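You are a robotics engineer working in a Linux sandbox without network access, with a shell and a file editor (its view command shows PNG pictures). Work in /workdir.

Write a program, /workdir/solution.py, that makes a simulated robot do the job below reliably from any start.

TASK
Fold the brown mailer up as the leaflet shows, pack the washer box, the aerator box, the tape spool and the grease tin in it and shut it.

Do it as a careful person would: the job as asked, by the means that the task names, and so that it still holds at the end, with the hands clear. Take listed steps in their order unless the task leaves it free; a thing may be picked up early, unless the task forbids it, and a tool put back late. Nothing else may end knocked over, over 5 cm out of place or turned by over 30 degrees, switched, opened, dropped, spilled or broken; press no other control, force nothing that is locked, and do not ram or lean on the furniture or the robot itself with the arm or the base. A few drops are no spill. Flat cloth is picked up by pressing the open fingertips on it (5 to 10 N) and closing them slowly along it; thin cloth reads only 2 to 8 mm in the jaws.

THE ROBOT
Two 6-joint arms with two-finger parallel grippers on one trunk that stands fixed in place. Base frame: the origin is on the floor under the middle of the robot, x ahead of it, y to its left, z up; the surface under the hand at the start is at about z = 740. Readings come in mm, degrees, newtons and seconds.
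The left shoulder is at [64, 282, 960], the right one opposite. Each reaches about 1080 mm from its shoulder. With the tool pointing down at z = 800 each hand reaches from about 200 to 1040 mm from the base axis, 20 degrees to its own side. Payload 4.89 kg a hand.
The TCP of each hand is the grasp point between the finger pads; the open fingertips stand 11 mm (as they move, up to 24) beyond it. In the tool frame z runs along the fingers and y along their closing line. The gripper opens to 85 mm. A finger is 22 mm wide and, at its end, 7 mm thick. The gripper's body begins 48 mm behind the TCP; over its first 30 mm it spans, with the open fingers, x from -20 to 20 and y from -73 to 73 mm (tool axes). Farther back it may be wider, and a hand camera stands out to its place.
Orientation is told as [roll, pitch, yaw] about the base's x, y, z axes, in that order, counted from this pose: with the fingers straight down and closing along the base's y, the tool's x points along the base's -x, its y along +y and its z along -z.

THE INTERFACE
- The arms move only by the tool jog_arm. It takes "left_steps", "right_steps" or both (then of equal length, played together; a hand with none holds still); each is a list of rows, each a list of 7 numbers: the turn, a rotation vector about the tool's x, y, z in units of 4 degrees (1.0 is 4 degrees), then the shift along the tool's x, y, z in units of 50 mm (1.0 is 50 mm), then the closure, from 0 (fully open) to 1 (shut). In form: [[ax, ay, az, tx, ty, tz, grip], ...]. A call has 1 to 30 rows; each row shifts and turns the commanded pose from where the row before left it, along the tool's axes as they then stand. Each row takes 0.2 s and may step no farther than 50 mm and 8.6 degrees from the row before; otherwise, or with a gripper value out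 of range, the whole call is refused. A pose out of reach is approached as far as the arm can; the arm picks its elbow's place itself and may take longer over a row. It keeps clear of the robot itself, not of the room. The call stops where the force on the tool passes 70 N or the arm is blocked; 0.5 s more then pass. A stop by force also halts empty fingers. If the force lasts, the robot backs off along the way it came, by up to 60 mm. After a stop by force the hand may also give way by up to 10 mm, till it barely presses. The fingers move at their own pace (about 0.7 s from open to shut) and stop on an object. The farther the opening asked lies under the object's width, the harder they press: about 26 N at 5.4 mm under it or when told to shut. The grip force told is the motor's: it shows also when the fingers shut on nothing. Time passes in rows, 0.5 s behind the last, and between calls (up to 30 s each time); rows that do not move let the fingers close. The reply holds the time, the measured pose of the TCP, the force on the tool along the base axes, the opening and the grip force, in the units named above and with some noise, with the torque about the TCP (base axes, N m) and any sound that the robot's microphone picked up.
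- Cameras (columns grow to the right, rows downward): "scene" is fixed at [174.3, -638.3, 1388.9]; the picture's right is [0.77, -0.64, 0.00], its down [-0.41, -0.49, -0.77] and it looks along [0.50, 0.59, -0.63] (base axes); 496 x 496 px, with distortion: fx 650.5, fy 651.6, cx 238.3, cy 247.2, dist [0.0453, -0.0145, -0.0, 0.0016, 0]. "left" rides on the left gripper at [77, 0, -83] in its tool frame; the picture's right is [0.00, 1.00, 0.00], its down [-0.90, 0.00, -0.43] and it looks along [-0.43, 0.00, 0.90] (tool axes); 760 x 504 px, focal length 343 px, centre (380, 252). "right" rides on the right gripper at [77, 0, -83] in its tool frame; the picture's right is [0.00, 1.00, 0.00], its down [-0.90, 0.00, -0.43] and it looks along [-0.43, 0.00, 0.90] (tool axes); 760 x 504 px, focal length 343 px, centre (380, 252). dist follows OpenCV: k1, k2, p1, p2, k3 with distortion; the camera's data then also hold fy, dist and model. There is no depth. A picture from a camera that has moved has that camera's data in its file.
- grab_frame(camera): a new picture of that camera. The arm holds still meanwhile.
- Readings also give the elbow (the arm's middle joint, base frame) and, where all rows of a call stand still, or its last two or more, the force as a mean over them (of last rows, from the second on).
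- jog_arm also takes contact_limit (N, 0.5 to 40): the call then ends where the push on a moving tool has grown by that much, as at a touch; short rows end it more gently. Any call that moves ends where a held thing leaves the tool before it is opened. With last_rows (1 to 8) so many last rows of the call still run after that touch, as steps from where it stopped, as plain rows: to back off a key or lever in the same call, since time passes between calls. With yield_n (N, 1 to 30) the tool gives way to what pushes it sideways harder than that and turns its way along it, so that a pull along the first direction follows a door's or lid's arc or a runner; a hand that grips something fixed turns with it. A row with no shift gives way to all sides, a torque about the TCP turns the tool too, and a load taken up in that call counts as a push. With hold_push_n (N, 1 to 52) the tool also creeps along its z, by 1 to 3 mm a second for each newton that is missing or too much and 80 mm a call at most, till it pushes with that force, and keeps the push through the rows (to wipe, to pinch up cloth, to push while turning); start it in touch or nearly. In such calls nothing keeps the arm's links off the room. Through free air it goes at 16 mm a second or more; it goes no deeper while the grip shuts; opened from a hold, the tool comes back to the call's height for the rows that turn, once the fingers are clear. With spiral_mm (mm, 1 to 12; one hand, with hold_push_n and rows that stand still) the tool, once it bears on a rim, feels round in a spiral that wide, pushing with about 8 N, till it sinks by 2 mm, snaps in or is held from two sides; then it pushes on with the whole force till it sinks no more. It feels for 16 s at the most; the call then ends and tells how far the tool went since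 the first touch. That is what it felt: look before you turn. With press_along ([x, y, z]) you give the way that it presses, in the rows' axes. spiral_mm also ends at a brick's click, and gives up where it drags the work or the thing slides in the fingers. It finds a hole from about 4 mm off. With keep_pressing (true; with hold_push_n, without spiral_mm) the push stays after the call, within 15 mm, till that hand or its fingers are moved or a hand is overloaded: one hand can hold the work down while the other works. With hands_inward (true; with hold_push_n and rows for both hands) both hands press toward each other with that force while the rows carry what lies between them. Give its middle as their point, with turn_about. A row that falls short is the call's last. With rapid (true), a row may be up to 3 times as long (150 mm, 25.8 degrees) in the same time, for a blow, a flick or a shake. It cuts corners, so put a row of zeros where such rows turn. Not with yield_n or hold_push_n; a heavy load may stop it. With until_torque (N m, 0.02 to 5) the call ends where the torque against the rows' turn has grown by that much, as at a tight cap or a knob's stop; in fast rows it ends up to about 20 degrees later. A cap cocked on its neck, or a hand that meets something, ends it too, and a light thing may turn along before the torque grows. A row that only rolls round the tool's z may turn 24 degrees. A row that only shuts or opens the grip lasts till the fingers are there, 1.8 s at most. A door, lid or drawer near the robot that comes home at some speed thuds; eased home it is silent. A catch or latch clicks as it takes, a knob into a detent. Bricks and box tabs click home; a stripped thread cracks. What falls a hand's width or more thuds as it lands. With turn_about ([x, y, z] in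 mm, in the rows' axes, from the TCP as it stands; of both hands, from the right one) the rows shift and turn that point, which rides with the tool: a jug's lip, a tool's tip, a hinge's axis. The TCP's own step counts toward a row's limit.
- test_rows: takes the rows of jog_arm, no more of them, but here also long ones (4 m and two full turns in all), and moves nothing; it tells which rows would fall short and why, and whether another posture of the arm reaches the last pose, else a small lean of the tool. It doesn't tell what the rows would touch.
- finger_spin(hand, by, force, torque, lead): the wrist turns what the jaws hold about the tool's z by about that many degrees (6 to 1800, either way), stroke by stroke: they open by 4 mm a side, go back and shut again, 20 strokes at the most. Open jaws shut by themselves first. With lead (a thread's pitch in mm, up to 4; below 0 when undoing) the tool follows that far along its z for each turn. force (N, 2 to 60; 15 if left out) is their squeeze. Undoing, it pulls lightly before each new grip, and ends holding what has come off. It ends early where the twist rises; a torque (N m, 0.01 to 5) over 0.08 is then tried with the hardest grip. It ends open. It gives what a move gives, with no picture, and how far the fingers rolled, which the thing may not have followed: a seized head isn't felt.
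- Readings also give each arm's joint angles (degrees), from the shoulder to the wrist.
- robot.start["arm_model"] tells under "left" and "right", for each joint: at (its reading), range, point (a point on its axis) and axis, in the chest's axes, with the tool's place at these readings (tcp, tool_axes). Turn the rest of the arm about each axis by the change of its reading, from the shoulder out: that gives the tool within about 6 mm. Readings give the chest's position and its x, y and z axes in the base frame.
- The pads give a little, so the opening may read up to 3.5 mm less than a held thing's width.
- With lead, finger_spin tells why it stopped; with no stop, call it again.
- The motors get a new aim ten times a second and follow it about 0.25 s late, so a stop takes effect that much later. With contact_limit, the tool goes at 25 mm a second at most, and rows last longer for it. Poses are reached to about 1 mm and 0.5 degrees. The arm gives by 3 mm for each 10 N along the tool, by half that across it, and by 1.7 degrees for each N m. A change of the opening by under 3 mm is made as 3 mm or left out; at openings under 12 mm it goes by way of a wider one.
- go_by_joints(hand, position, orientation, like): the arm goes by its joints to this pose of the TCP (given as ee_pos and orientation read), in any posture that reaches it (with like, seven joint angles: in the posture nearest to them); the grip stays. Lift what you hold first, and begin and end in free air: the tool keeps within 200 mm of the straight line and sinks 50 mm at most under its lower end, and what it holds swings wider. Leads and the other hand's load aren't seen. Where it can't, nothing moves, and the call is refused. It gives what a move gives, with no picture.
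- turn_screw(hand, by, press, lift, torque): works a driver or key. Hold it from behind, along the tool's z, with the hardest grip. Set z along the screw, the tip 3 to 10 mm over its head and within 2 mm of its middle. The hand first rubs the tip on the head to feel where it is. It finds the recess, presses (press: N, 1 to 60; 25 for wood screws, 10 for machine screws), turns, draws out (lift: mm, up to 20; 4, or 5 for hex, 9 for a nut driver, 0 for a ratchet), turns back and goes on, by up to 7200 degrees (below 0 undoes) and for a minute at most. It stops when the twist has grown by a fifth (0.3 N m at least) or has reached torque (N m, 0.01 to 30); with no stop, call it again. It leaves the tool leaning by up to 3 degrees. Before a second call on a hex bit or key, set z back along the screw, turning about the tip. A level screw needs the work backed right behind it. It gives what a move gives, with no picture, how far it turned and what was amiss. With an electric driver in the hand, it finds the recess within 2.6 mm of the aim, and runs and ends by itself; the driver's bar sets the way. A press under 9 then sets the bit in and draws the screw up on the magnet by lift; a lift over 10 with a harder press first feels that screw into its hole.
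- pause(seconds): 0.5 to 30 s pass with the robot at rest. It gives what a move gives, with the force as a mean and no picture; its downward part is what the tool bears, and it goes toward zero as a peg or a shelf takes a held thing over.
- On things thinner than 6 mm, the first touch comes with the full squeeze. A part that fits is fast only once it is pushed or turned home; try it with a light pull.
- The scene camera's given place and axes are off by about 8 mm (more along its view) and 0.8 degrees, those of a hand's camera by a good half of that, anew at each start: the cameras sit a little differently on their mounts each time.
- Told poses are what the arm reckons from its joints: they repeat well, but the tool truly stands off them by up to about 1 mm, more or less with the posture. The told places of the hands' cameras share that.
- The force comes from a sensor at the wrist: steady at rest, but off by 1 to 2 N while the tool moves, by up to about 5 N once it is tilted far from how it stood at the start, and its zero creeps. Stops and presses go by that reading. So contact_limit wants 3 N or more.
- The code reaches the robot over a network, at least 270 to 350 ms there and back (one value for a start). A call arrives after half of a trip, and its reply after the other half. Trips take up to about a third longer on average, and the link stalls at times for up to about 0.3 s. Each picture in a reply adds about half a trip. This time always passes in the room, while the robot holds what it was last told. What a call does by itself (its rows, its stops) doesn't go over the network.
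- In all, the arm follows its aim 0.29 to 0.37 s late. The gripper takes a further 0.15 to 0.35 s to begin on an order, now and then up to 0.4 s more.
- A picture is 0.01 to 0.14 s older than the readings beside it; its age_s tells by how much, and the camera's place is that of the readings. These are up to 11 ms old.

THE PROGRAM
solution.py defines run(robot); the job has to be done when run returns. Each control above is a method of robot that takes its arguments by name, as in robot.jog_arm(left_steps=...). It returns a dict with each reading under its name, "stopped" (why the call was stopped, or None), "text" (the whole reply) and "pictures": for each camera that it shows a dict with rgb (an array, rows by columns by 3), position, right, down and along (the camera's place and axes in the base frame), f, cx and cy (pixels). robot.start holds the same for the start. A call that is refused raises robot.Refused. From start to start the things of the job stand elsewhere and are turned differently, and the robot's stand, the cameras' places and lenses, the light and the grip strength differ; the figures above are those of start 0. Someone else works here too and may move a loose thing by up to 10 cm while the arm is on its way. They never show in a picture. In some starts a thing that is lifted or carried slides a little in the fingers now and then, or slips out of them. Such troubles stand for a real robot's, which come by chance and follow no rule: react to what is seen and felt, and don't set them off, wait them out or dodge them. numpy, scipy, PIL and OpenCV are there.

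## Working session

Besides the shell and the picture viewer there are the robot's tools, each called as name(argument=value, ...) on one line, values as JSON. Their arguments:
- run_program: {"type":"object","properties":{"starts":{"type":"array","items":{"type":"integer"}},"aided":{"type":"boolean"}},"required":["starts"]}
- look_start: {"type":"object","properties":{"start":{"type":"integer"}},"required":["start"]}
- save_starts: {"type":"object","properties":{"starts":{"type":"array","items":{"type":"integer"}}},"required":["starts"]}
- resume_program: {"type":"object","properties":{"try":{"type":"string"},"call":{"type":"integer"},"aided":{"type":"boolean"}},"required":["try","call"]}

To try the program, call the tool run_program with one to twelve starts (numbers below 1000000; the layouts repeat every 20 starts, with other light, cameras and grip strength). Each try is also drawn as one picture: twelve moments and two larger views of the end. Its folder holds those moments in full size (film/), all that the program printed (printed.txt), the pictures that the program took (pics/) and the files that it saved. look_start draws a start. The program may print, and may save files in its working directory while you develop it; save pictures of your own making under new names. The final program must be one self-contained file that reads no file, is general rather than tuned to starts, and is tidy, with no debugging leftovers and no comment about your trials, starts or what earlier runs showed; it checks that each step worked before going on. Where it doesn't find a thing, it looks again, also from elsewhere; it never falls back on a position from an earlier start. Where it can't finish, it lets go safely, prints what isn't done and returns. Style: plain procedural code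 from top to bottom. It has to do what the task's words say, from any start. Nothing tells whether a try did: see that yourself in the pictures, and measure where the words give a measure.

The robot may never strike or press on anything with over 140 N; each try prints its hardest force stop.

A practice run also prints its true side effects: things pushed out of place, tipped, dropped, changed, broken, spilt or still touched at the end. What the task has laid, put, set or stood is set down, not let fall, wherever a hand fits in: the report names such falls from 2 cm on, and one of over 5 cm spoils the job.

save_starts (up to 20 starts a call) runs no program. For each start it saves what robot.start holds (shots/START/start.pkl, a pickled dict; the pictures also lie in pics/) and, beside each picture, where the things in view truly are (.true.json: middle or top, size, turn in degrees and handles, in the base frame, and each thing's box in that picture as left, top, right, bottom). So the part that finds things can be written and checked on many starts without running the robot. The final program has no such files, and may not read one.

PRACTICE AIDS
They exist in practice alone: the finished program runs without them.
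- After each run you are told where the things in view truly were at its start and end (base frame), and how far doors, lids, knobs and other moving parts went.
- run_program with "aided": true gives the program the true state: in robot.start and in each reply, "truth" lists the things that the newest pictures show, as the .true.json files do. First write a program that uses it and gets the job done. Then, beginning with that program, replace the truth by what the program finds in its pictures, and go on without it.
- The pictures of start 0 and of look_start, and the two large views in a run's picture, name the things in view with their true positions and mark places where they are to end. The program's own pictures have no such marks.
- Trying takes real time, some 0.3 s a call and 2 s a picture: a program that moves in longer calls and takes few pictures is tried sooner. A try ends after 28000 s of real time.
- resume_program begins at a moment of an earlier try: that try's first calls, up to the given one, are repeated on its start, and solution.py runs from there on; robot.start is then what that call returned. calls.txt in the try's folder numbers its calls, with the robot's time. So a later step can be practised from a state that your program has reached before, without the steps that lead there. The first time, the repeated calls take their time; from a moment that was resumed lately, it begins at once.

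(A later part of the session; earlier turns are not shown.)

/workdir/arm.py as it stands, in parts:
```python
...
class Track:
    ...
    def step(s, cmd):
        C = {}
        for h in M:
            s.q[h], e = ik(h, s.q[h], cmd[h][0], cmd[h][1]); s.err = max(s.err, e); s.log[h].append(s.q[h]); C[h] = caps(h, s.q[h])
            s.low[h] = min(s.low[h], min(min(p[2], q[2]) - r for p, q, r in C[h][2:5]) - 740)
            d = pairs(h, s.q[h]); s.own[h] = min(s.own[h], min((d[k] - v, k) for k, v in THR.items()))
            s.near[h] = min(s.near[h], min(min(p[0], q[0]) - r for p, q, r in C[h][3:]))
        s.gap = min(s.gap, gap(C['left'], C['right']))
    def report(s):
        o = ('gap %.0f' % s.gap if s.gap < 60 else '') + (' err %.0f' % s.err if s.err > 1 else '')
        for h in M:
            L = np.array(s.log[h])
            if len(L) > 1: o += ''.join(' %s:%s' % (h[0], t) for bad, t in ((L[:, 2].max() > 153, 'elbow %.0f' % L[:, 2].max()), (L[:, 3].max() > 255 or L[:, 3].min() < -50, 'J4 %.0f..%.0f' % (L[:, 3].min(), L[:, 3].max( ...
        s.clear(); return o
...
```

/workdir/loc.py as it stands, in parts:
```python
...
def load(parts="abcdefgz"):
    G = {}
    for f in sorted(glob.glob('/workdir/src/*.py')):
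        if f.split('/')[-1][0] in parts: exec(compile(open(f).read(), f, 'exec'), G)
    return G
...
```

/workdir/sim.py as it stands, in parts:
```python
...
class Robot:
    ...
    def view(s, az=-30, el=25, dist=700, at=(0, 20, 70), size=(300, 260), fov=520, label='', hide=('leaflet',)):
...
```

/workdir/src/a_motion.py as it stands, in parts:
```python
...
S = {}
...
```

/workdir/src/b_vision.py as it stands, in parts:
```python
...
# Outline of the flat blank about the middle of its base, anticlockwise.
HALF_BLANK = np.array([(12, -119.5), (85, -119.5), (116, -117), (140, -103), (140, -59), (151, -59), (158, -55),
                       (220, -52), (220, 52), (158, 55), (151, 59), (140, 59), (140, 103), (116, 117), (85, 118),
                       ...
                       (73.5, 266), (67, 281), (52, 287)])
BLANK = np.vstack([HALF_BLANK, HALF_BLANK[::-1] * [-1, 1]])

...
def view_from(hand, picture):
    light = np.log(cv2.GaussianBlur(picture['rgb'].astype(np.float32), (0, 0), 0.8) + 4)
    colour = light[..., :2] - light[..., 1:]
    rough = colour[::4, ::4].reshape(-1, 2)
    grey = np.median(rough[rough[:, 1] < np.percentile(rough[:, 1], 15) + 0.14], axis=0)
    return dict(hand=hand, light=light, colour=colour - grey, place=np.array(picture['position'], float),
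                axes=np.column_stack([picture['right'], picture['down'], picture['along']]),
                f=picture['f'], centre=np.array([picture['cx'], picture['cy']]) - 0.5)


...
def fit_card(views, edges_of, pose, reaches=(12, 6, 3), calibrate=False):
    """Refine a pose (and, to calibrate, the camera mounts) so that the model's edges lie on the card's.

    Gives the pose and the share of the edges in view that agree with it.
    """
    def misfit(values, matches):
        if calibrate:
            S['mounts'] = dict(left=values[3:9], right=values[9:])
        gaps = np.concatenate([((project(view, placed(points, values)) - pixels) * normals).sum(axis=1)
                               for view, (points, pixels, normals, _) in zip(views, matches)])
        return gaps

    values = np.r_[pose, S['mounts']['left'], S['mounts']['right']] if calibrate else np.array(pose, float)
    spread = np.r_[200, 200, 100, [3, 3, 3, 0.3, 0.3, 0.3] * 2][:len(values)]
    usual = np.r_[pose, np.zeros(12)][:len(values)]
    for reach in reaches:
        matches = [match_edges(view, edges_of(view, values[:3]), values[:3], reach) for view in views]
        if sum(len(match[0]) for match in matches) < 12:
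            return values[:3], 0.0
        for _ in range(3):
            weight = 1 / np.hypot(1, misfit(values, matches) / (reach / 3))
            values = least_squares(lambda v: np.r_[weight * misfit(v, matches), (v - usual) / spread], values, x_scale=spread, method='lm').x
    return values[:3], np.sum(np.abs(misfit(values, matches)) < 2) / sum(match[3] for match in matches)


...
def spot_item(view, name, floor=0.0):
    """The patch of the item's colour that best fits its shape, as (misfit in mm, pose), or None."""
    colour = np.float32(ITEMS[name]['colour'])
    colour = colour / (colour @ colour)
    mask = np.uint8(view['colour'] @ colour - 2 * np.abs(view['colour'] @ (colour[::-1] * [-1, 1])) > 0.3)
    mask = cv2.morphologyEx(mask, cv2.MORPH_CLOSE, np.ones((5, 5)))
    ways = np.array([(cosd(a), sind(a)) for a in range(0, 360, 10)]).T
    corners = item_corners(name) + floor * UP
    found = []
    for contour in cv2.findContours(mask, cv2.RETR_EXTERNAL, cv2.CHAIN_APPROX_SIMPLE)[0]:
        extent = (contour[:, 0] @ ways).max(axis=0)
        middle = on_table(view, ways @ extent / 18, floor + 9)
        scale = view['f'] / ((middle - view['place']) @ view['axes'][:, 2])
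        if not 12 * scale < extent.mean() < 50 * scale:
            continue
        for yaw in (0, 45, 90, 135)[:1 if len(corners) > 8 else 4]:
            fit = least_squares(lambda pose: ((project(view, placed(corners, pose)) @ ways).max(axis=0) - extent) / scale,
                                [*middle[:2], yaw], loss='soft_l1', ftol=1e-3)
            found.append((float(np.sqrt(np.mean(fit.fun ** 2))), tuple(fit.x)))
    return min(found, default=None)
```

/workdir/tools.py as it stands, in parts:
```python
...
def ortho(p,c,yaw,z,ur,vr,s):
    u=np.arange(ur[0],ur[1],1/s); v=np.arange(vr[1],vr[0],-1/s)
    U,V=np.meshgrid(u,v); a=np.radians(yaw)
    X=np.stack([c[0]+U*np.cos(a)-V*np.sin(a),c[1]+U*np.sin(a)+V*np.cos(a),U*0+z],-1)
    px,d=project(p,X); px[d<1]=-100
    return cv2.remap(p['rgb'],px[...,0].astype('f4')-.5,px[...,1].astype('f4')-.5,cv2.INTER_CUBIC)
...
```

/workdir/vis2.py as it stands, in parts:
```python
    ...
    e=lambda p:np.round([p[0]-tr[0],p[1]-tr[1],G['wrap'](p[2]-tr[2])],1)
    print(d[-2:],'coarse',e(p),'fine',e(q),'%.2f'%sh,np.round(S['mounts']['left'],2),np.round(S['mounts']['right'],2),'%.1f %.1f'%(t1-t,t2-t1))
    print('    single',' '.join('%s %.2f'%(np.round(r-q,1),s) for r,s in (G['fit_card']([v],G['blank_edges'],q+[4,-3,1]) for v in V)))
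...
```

View /workdir/v/a.png

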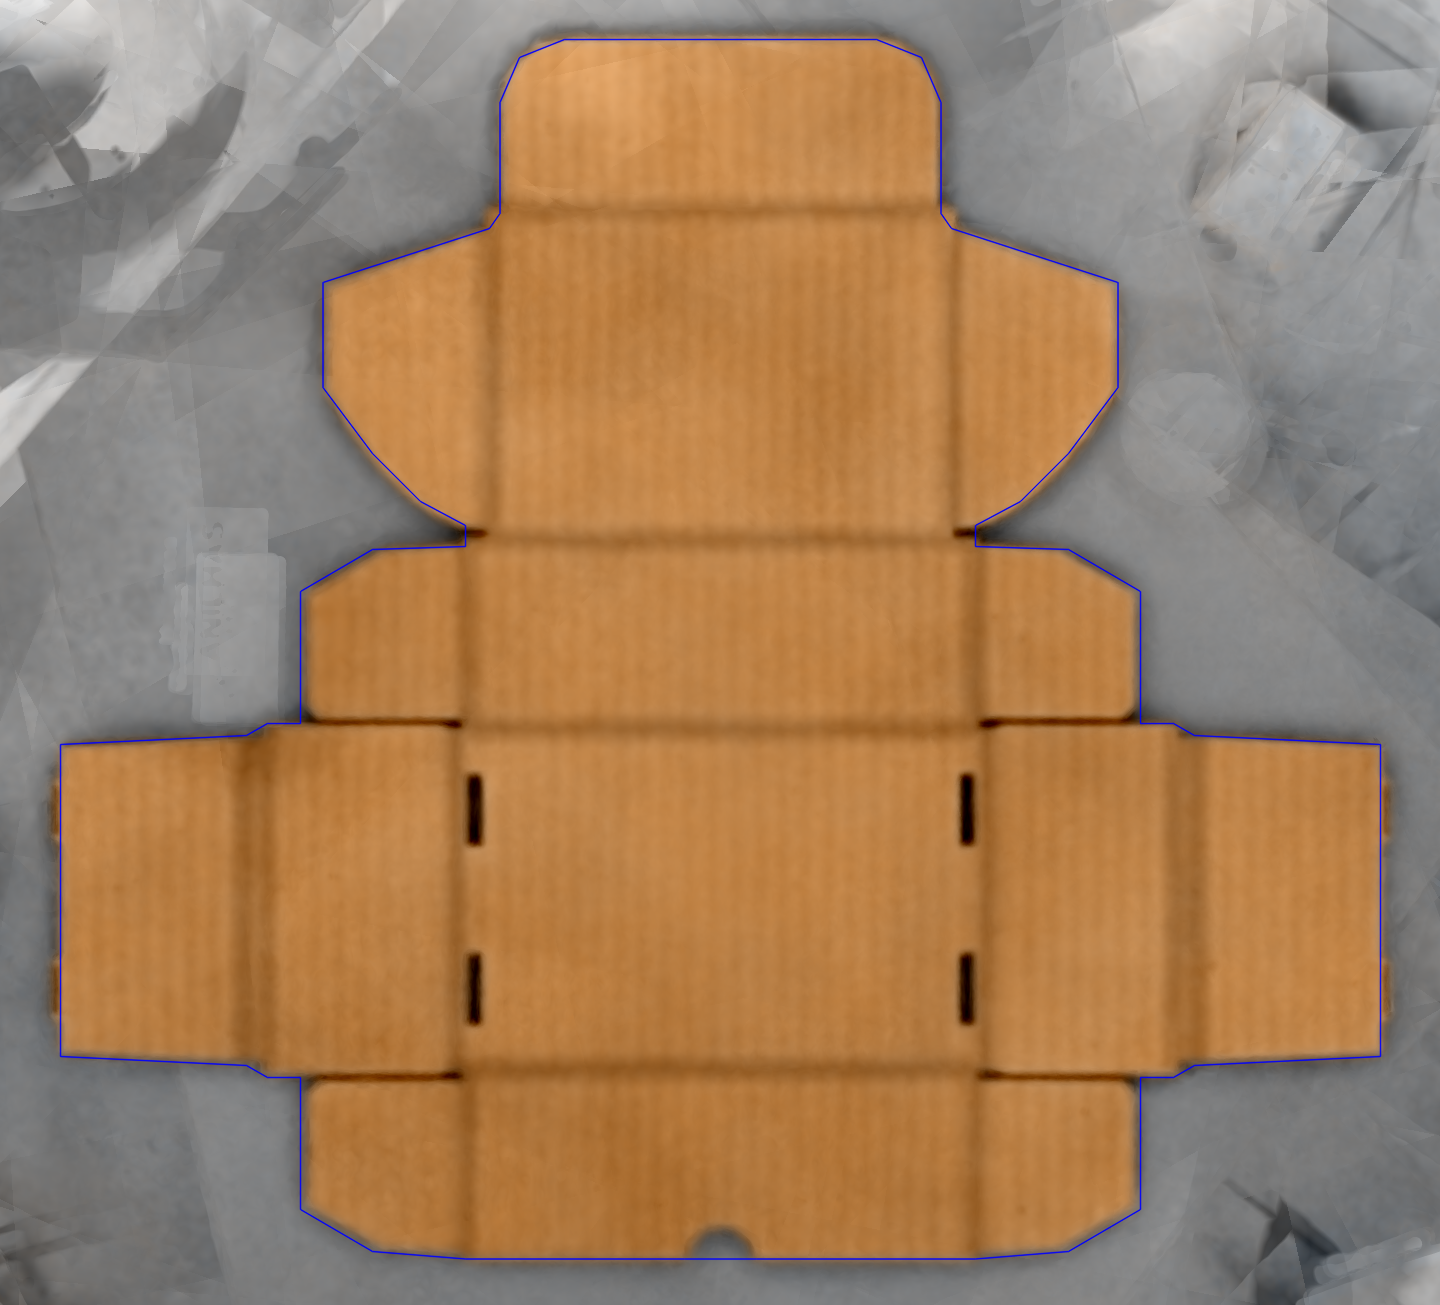

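```bash
cd /workdir && python3 - <<'E'
s=open('src/b_vision.py').read()
a=s.index('HALF_BLANK = '); b=s.index('BLANK = np.vstack')
s=s[:a]+'''HALF_BLANK = np.array([(12, -119.5), (85, -119.5), (88, -117.7), (113.3, -116), (137.6, -102.2), (137.6, -58.8),
                       (150.5, -58.2), (155, -54), (219.6, -51), (219.6, -40), (222.5, -40), (222.5, -20), (219.6, -20),
                       (219.6, 20), (222.5, 20), (222.5, 40), (219.6, 40), (219.6, 51), (155, 54), (150.5, 58.2),
                       (137.6, 58.8), (137.6, 102.2), (113.3, 116), (85, 118.3), (85, 123.4), (100, 131), (114, 144.2),
                       (131.5, 168.7), (131.5, 204.7), (78, 223.2), (78, 228.7), (73.2, 231.7), (73.2, 264.7),
                       (68, 278.7), (58, 286), (47, 287.4)])
'''+s[b:]
s=s.replace("[3, 3, 3, 0.3, 0.3, 0.3]","[4, 4, 6, 0.4, 0.4, 0.4]")
s=s.replace("""    mask = np.uint8(view['colour'] @ colour - 2 * np.abs(view['colour'] @ (colour[::-1] * [-1, 1])) > 0.3)
""","""    tint = view['colour'] @ colour - 2 * np.abs(view['colour'] @ (colour[::-1] * [-1, 1]))
    mask = np.uint8(tint > 0.12) & cv2.dilate(np.uint8(tint > 0.4), np.ones((61, 61)))
""")
s=s.replace("(0, 0), 0.8)","(0, 0), 0.7)")
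open('src/b_vision.py','w').write(s)
E
sed -i "s/np.round(S\['mounts'\]\['left'\],2),np.round(S\['mounts'\]\['right'\],2)/np.round(S['mounts']['left'],1).tolist(),np.round(S['mounts']['right'],1).tolist()/" vis2.py; python3 vis2.py
```

```text
20 coarse [-1. -2. -1.] fine [-0.2 -0.6 -0.4] 0.88 [-3.0, -0.6, 10.1, 0.0, -0.1, 0.0] [0.1, 8.5, 6.0, 0.1, -0.1, -0.2] 0.5 0.7
    single [ 0.6 -0.6  0.1] 0.80 [ 0.3  0.1 -0. ] 0.87 [-0.7 -0.4  0. ] 0.98 [ 0.5  0.3 -0. ] 0.80 [ 0.1 -0.2  0. ] 0.77 [-0.3  0.4 -0. ] 1.00 [0.  0.2 0.1] 0.92 [ 0.1  0.  -0. ] 0.92
     washer box 2.0[-2 -1 2] 27.3[-13 -44 76] 1.7[-2 -1 -1] 1.5[-1 0 -1] 5.6[-4 2 -4]
     aerator box 23.0[5 42 83] 1.0[0 -1 -1] 0.5[0 -1 1] 0.7[-1 -1 2] 0.6[-0 -1 -0]
     tape spool 1.5[-0 -0 0] 7.8[-3 -5 0] 1.6[-0 0 0] 16.7[-23 2 0]
     grease tin 1.5[1 -2 0] 2.1[0 -1 0] 12.3[7 19 0] 1.6[0 -0 0] 1.4[-1 -0 0] 0.7[0 -1 0] 1.5[0 -1 0]
22 coarse [ 3. -4.  2.] fine [-0.5 -0.6  0.3] 0.88 [-0.1, -1.4, 0.0, -0.2, 0.3, -0.1] [1.4, -0.5, 1.3, 0.1, 0.3, 0.4] 0.4 0.5
    single [ 0.4  0.2 -0. ] 0.82 [-0.2  0.9  0. ] 0.76 [-0.2  0.2  0. ] 0.95 [ 0.3  0.  -0. ] 0.84 [-0.1 -0.2  0. ] 0.93 [ 0.3  0.  -0. ] 0.85 [ 0.2 -0.2 -0. ] 0.92 [-0.3 -0.  -0. ] 0.93
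     washer box 0.9[-1 0 0] 1.1[-1 1 0] 1.0[-1 0 1] 0.8[-1 -0 1] 0.7[-0 0 -0] 0.6[-1 -0 -0]
     aerator box 0.7[1 -1 -1] 0.7[0 0 2] 0.4[0 -1 -1] 0.6[1 -1 -1] 0.4[0 -0 -1]
     tape spool
     grease tin 3.0[1 1 0] 0.7[1 -1 0] 0.7[1 -1 0]
26 coarse [-2.  2. -2.] fine [-0.2 -0.5 -0.2] 0.90 [-6.1, -0.8, -9.4, -0.1, -0.5, -0.0] [-3.8, -0.4, -8.6, 0.1, 0.5, -0.4] 0.4 0.5
    single [ 0.  -0.3 -0. ] 0.93 [-0.   0.2  0. ] 0.93 [-0.3 -0.2 -0. ] 0.98 [ 0.2  0.2 -0.1] 0.73 [ 0.3 -0.2  0. ] 0.80 [-0.5  0.5  0. ] 0.98 [ 0.2 -0.   0.1] 0.90 [0.1 0.1 0. ] 0.92
     washer box 0.7[0 0 1] 14.0[3 -20 76] 0.8[-1 0 2] 0.9[0 1 3] 18.4[-1 -31 -64]
     aerator box 0.6[-0 0 -0] 0.5[-0 0 0] 0.4[-1 0 -0]
     tape spool 1.4[-0 0 0] 0.4[-0 1 0] 1.4[-0 0 0] 1.4[-0 0 0] 1.1[-0 0 0]
     grease tin 3.6[-0 0 0] 1.4[0 0 0] 17.0[2 33 0] 0.8[0 0 0] 0.9[-1 0 0] 0.5[-0 0 0]
27 coarse [-2. -3.  0.] fine [0.6 0.9 0.4] 0.87 [4.0, 1.1, 4.9, 0.2, -0.6, -0.8] [3.0, -2.1, -0.8, 0.2, 0.6, -0.5] 0.4 0.6
    single [0.1 0.  0. ] 0.86 [-0.1  0.5 -0.1] 0.68 [-0.2 -0.1  0. ] 0.91 [0.3 0.3 0. ] 0.80 [-0.1 -0.2 -0. ] 0.90 [ 0.4  0.1 -0. ] 0.80 [ 0.2 -0.1  0. ] 0.91 [-0.2 -0.   0. ] 0.97
     washer box 2.0[0 2 0] 1.1[-0 2 2] 0.9[0 1 0] 9.2[-10 7 -42]
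     aerator box 0.7[3 -0 1] 0.7[4 -2 1] 0.7[4 -2 0]
     tape spool 2.3[-0 3 0] 1.2[1 1 0]
     grease tin 1.4[2 0 0] 0.8[2 1 0] 1.4[2 0 0] 7.8[4 3 0] 1.4[2 0 0] 12.4[-1 24 0]
29 coarse [-3.  0.  1.] fine [ 0.6  0.2 -0.1] 0.86 [-0.7, 4.8, -4.6, 0.5, -0.3, -0.4] [-2.5, -0.4, 1.2, -0.2, 0.6, -0.1] 0.4 0.6
    single [-0.4 -0.3  0. ] 0.72 [-0.1 -0.  -0. ] 0.92 [-0.   0.1 -0. ] 0.98 [-0.  0. -0.] 0.74 [0.1 0.2 0. ] 0.72 [ 0. -0. -0.] 0.98 [ 0.2 -0.   0. ] 0.88 [0.1 0.  0. ] 0.92
     washer box 9.7[-11 -3 -43] 1.0[2 1 -1]
     aerator box 5.3[-1 0 3] 0.6[0 -0 0] 0.6[-0 -0 1] 1.2[1 0 -2]
     tape spool 1.3[1 -0 0] 1.1[1 2 0] 0.9[2 1 0] 1.0[2 1 0]
     grease tin 0.7[0 -1 0] 0.4[-0 -1 0] 0.6[0 -1 0] 3.0[0 1 0]
30 coarse [ 0. -2.  0.] fine [-0.2  0.9  0.2] 0.86 [9.4, -3.7, -6.1, -0.5, -0.1, -0.1] [-3.7, 2.5, -6.7, -0.2, -0.0, 0.4] 0.4 0.6
    single [ 0.  -0.5  0.1] 0.82 [ 0.6  0.4 -0.1] 0.75 [-0.8 -0.8 -0. ] 0.96 [ 0.9  0.9 -0. ] 0.69 [ 0.4 -0.5  0.1] 0.89 [-0.8  1.  -0.1] 1.00 [-0.1 -0.   0.1] 0.96 [ 0.2  0.  -0. ] 0.84
     washer box 0.8[-1 0 2] 21.5[5 -32 -10] 0.7[-2 1 1] 1.3[-0 0 1] 0.8[-1 1 -1]
     aerator box 11.7[-3 9 10] 1.0[-0 -0 -0] 0.5[1 1 -0] 0.5[-1 0 0] 1.9[-1 0 1]
     tape spool 1.5[-1 0 0] 4.3[1 1 0] 1.5[-2 -0 0] 1.3[-1 0 0] 4.0[-1 -2 0]
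     grease tin 0.9[0 1 0] 0.6[1 1 0] 8.1[4 9 0] 0.5[-0 1 0]
37 coarse [-2.  5. -1.] fine [ 0.4  0.3 -0.2] 0.87 [-0.8, 2.1, -4.3, 0.3, -0.2, 0.0] [-6.6, 4.4, 6.5, 0.2, -0.0, 0.2] 0.5 0.7
    single [ 0.3 -0.3 -0. ] 0.77 [-0.   0.2 -0. ] 0.90 [-0.6 -0.4 -0.1] 0.98 [0.3 0.5 0. ] 0.82 [ 0.3 -0.3  0. ] 0.79 [-0.6  0.5  0. ] 0.98 [ 0.2 -0.   0. ] 0.81 [ 0.2 -0.1 -0. ] 0.93
     washer box 1.0[0 0 -2] 1.0[-0 1 -1] 7.3[3 -6 47] 7.3[5 -7 38] 1.0[0 -0 0]
     aerator box 2.9[0 3 -13] 0.4[-0 -0 0] 0.4[-1 0 0] 13.5[-20 -5 28]
     tape spool 1.9[1 1 0] 0.8[1 2 0] 1.6[0 1 0] 1.6[1 1 0] 1.0[1 1 0]
     grease tin 1.6[0 0 0] 1.4[0 1 0] 1.6[1 1 0] 10.0[-8 -4 0]
```

```bash
cd /workdir && cat > vis4.py <<'E'
import numpy as np, json, glob, tools, loc, cv2
G=loc.load('ab'); S=G['S']; rows=[]
for d in sorted(glob.glob('runs/027_*')):
    fs=sorted(glob.glob(d+'/pics/*t.png'))[2:]
    V=[G['view_from'](f.split('_')[-1][:-4],tools.load(f)) for f in fs]
    S['mounts']=dict(left=np.zeros(6),right=np.zeros(6))
    q,sh=G['fit_card'](V,G['blank_edges'],G['spot_blank'](V[:4]),(16,10,6,3),True)
    row=[]
    for axis,sign,a,b in ((0,-1,60,420),(1,1,330,800),(1,-1,330,800)):
        x,L=G['table_edge'](V,q,axis,sign,a,b)
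        im=np.full((200,480,3),255,np.uint8)
        for k,l in enumerate(L):
            for i in range(len(x)-1):
                if not np.isnan(l[i:i+2]).any(): cv2.line(im,(i,int(195-l[i]*180)),(i+1,int(195-l[i+1]*180)),[(255,0,0),(0,160,0),(0,0,255),(200,200,0),(0,200,200),(200,0,200),(0,0,0),(130,130,130)][k],1)
        m=np.nanmin(np.where(np.isnan(L),9,L),0); m[(~np.isnan(L)).sum(0)<2]=0
        cv2.putText(im,'%s %.0f %.2f'%(d[-2:],x[m.argmax()],m.max()),(5,12),0,.45,(0,0,0)); cv2.line(im,(m.argmax(),190),(m.argmax(),200),(0,0,255),3); row.append(im)
    rows.append(np.hstack(row))
cv2.imwrite('v/a.png',np.vstack(rows))
E
python3 vis4.py
```

```text
(no output)
```

View /workdir/v/a.png

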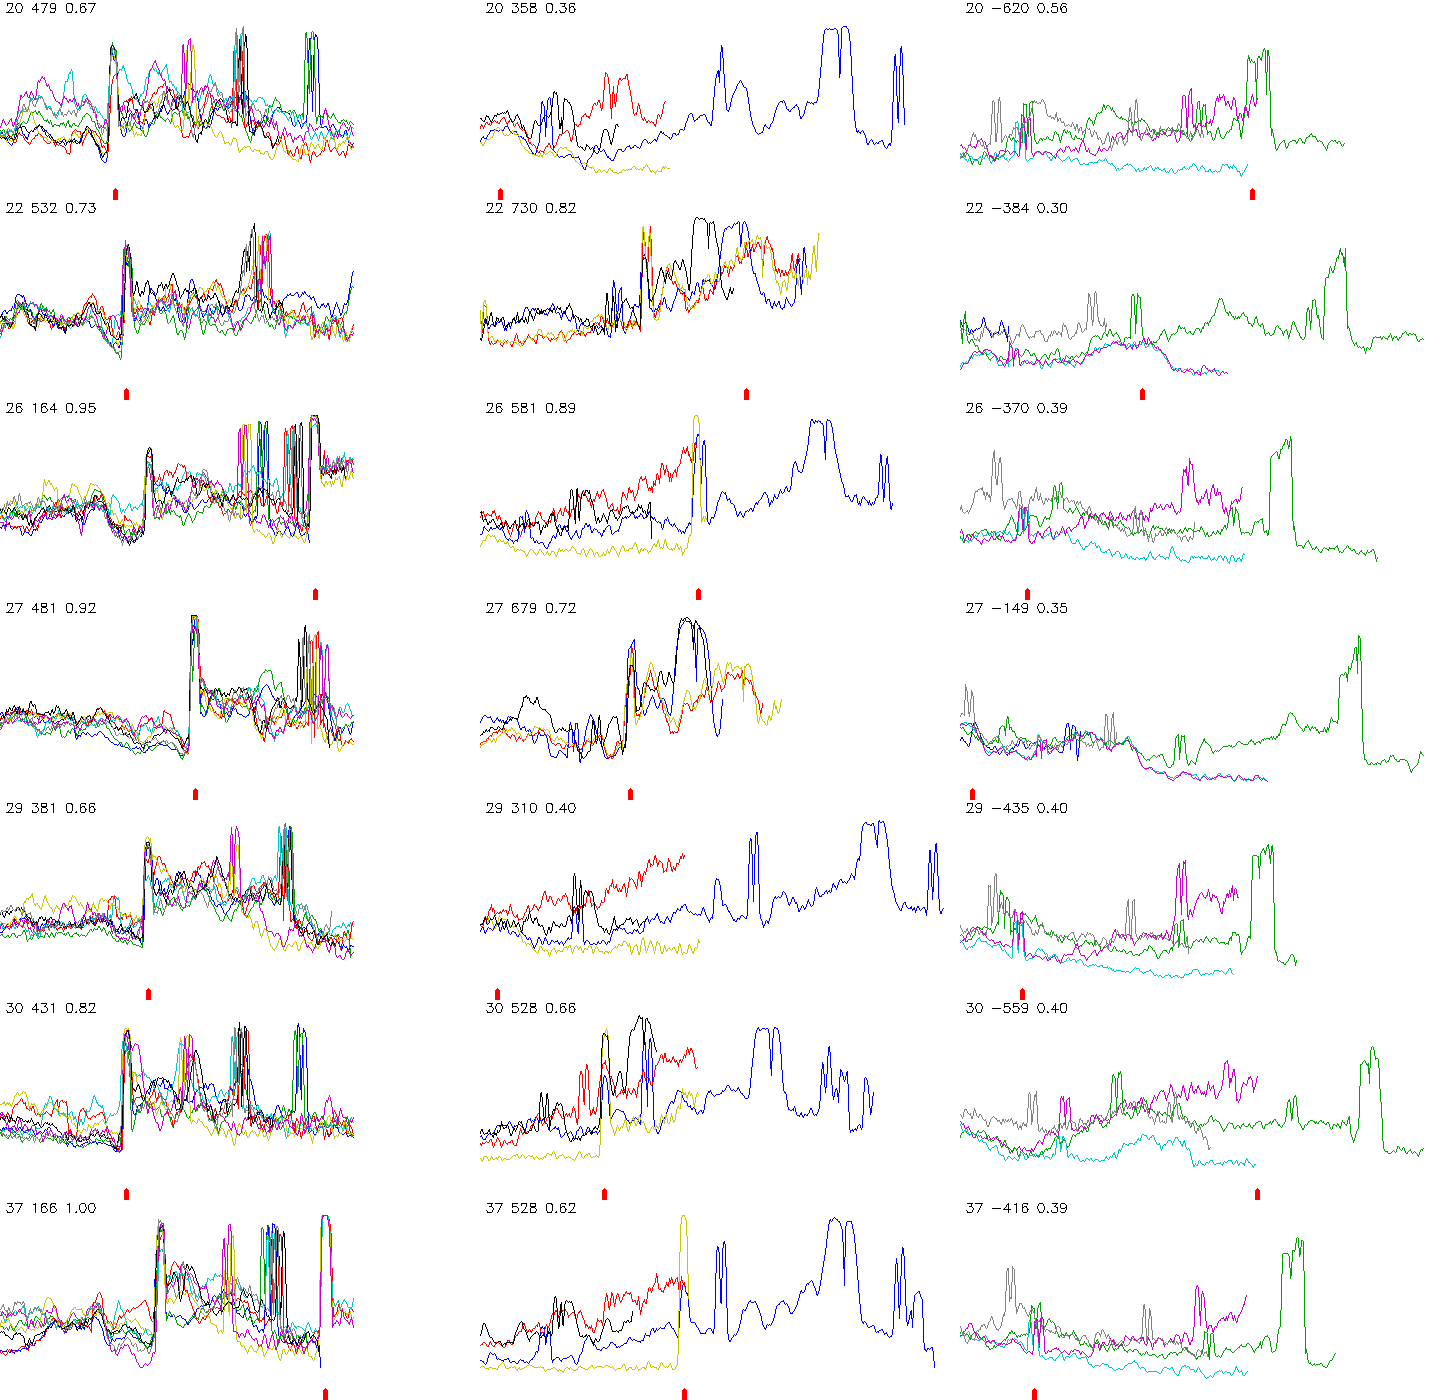

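```bash
cd /workdir && for s in 22 27; do python3 -c "
import json
d=json.load(open('runs/027_start$s/data.json')); print(d['truth']['brown mailer']['centre'],d['truth']['brown mailer']['yaw'])
for v in d['views']: print(v)
"; cat runs/027_start$s/calls.txt | sed -n 5,12p; done; python3 - <<'E'
import numpy as np, loc, arm
G=loc.load('ab'); S=G['S']; G['set_frame'](0,0,-90)
T=arm.Track()
def pose(w):
    R=S['axes']@w[1]; return (S['origin']+S['axes']@np.array(w[0],float)-R[:,2]*G['finger_length'](w[2]),R)
for z in (120,60,0,-14):
    for _ in range(5): T.step({'right':pose(((330,282,z),G['tool'](),0)),'left':pose(((-330,500,200),G['tool'](),0))})
    print(z,T.q['right'].round(),T.own['right'],T.report())
E
```

```text
[721.0, 132.0, 741.0] -14.0
{'cam': 'left', 'pos': [554.2, 260.0, 1102.2], 'ori': [0.5, 25.2, 0.1]}
{'cam': 'right', 'pos': [553.8, -199.6, 1102.6], 'ori': [0.0, 25.4, 0.0]}
{'cam': 'left', 'pos': [671.1, 366.5, 1058.5], 'ori': [0.0, 25.6, 57.1]}
{'cam': 'right', 'pos': [666.1, 4.1, 1058.5], 'ori': [0.0, 25.2, 55.1]}
{'cam': 'left', 'pos': [677.8, 362.9, 1057.9], 'ori': [-0.1, 25.5, 48.9]}
{'cam': 'right', 'pos': [667.2, 3.3, 1058.2], 'ori': [0.0, 25.1, 53.8]}
{'cam': 'left', 'pos': [646.9, 351.1, 962.0], 'ori': [0.0, 25.4, -0.1]}
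{'cam': 'right', 'pos': [646.8, 10.2, 962.0], 'ori': [-0.2, 25.4, -0.2]}
5 6.5 s jog_arm
6 6.8 s grab_frame
7 7.2 s grab_frame
8 8.5 s jog_arm
9 8.8 s grab_frame
10 9.2 s grab_frame
11 11.7 s jog_arm
12 12.0 s grab_frame
[738.0, 195.0, 741.0] 45.0
{'cam': 'left', 'pos': [553.5, 260.5, 1102.0], 'ori': [0.2, 25.4, 0.0]}
{'cam': 'right', 'pos': [553.9, -199.2, 1102.1], 'ori': [-0.1, 25.4, -0.1]}
{'cam': 'left', 'pos': [644.2, 410.7, 1058.2], 'ori': [0.1, 25.6, 57.2]}
{'cam': 'right', 'pos': [637.0, 36.4, 1060.3], 'ori': [-0.1, 25.3, 52.8]}
{'cam': 'left', 'pos': [651.8, 407.3, 1057.4], 'ori': [0.1, 25.5, 48.7]}
{'cam': 'right', 'pos': [637.5, 35.5, 1059.3], 'ori': [-0.1, 25.2, 50.7]}
{'cam': 'left', 'pos': [615.5, 400.3, 962.4], 'ori': [0.0, 25.2, 0.0]}
{'cam': 'right', 'pos': [617.3, 59.9, 962.5], 'ori': [0.1, 25.6, 0.0]}
5 6.6 s jog_arm
6 6.9 s grab_frame
7 7.3 s grab_frame
8 8.6 s jog_arm
9 8.9 s grab_frame
10 9.4 s grab_frame
11 11.9 s jog_arm
12 12.2 s grab_frame
120 [-12. -36. 153. 117.  90. -12.] (np.float64(24.33908326424259), 'cam-upper')  r:elbow 153 r:own 24 cam-upper
60 [-12. -24. 160. 136.  90. -12.] (np.float64(-14.926775830411572), 'w1-ped')  r:elbow 160 r:own -15 w1-ped
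0 [-12.  -0. 165. 165.  90. -12.] (np.float64(-49.262923705923654), 'w2-sho')  r:elbow 165 r:own -49 w2-sho
-14 [-12.   7. 166. 174.  90. -12.] (np.float64(-54.85112351707873), 'w2-sho')  r:elbow 166 r:own -55 w2-sho
```

```bash
cd /workdir && cat > vis5.py <<'E'
import numpy as np, json, glob, tools, loc, cv2
G=loc.load('ab'); S=G['S']; S['mounts']=dict(left=np.zeros(6),right=np.zeros(6)); ims=[]
for s in range(20):
    p=tools.load('shots/%d/pics/000_scene.png'%s)
    o=tools.ortho(p,(0,0),-90,740,(-720,720),(250,1250),.3)
    o=np.uint8(np.clip(o*(110/np.median(o[o>0])),0,255))
    for x in range(300,1250,100): cv2.line(o,(0,int((1250-x)*.3)),(432,int((1250-x)*.3)),(0,255,255) if x%500==0 else (0,120,120),1)
    cv2.putText(o,str(s),(3,14),0,.5,(255,255,0)); ims.append(o)
cv2.imwrite('v/a.png',np.vstack([np.hstack(ims[k:k+4]) for k in range(0,20,4)])[...,::-1])
E
python3 vis5.py
```

```text
(no output)
```

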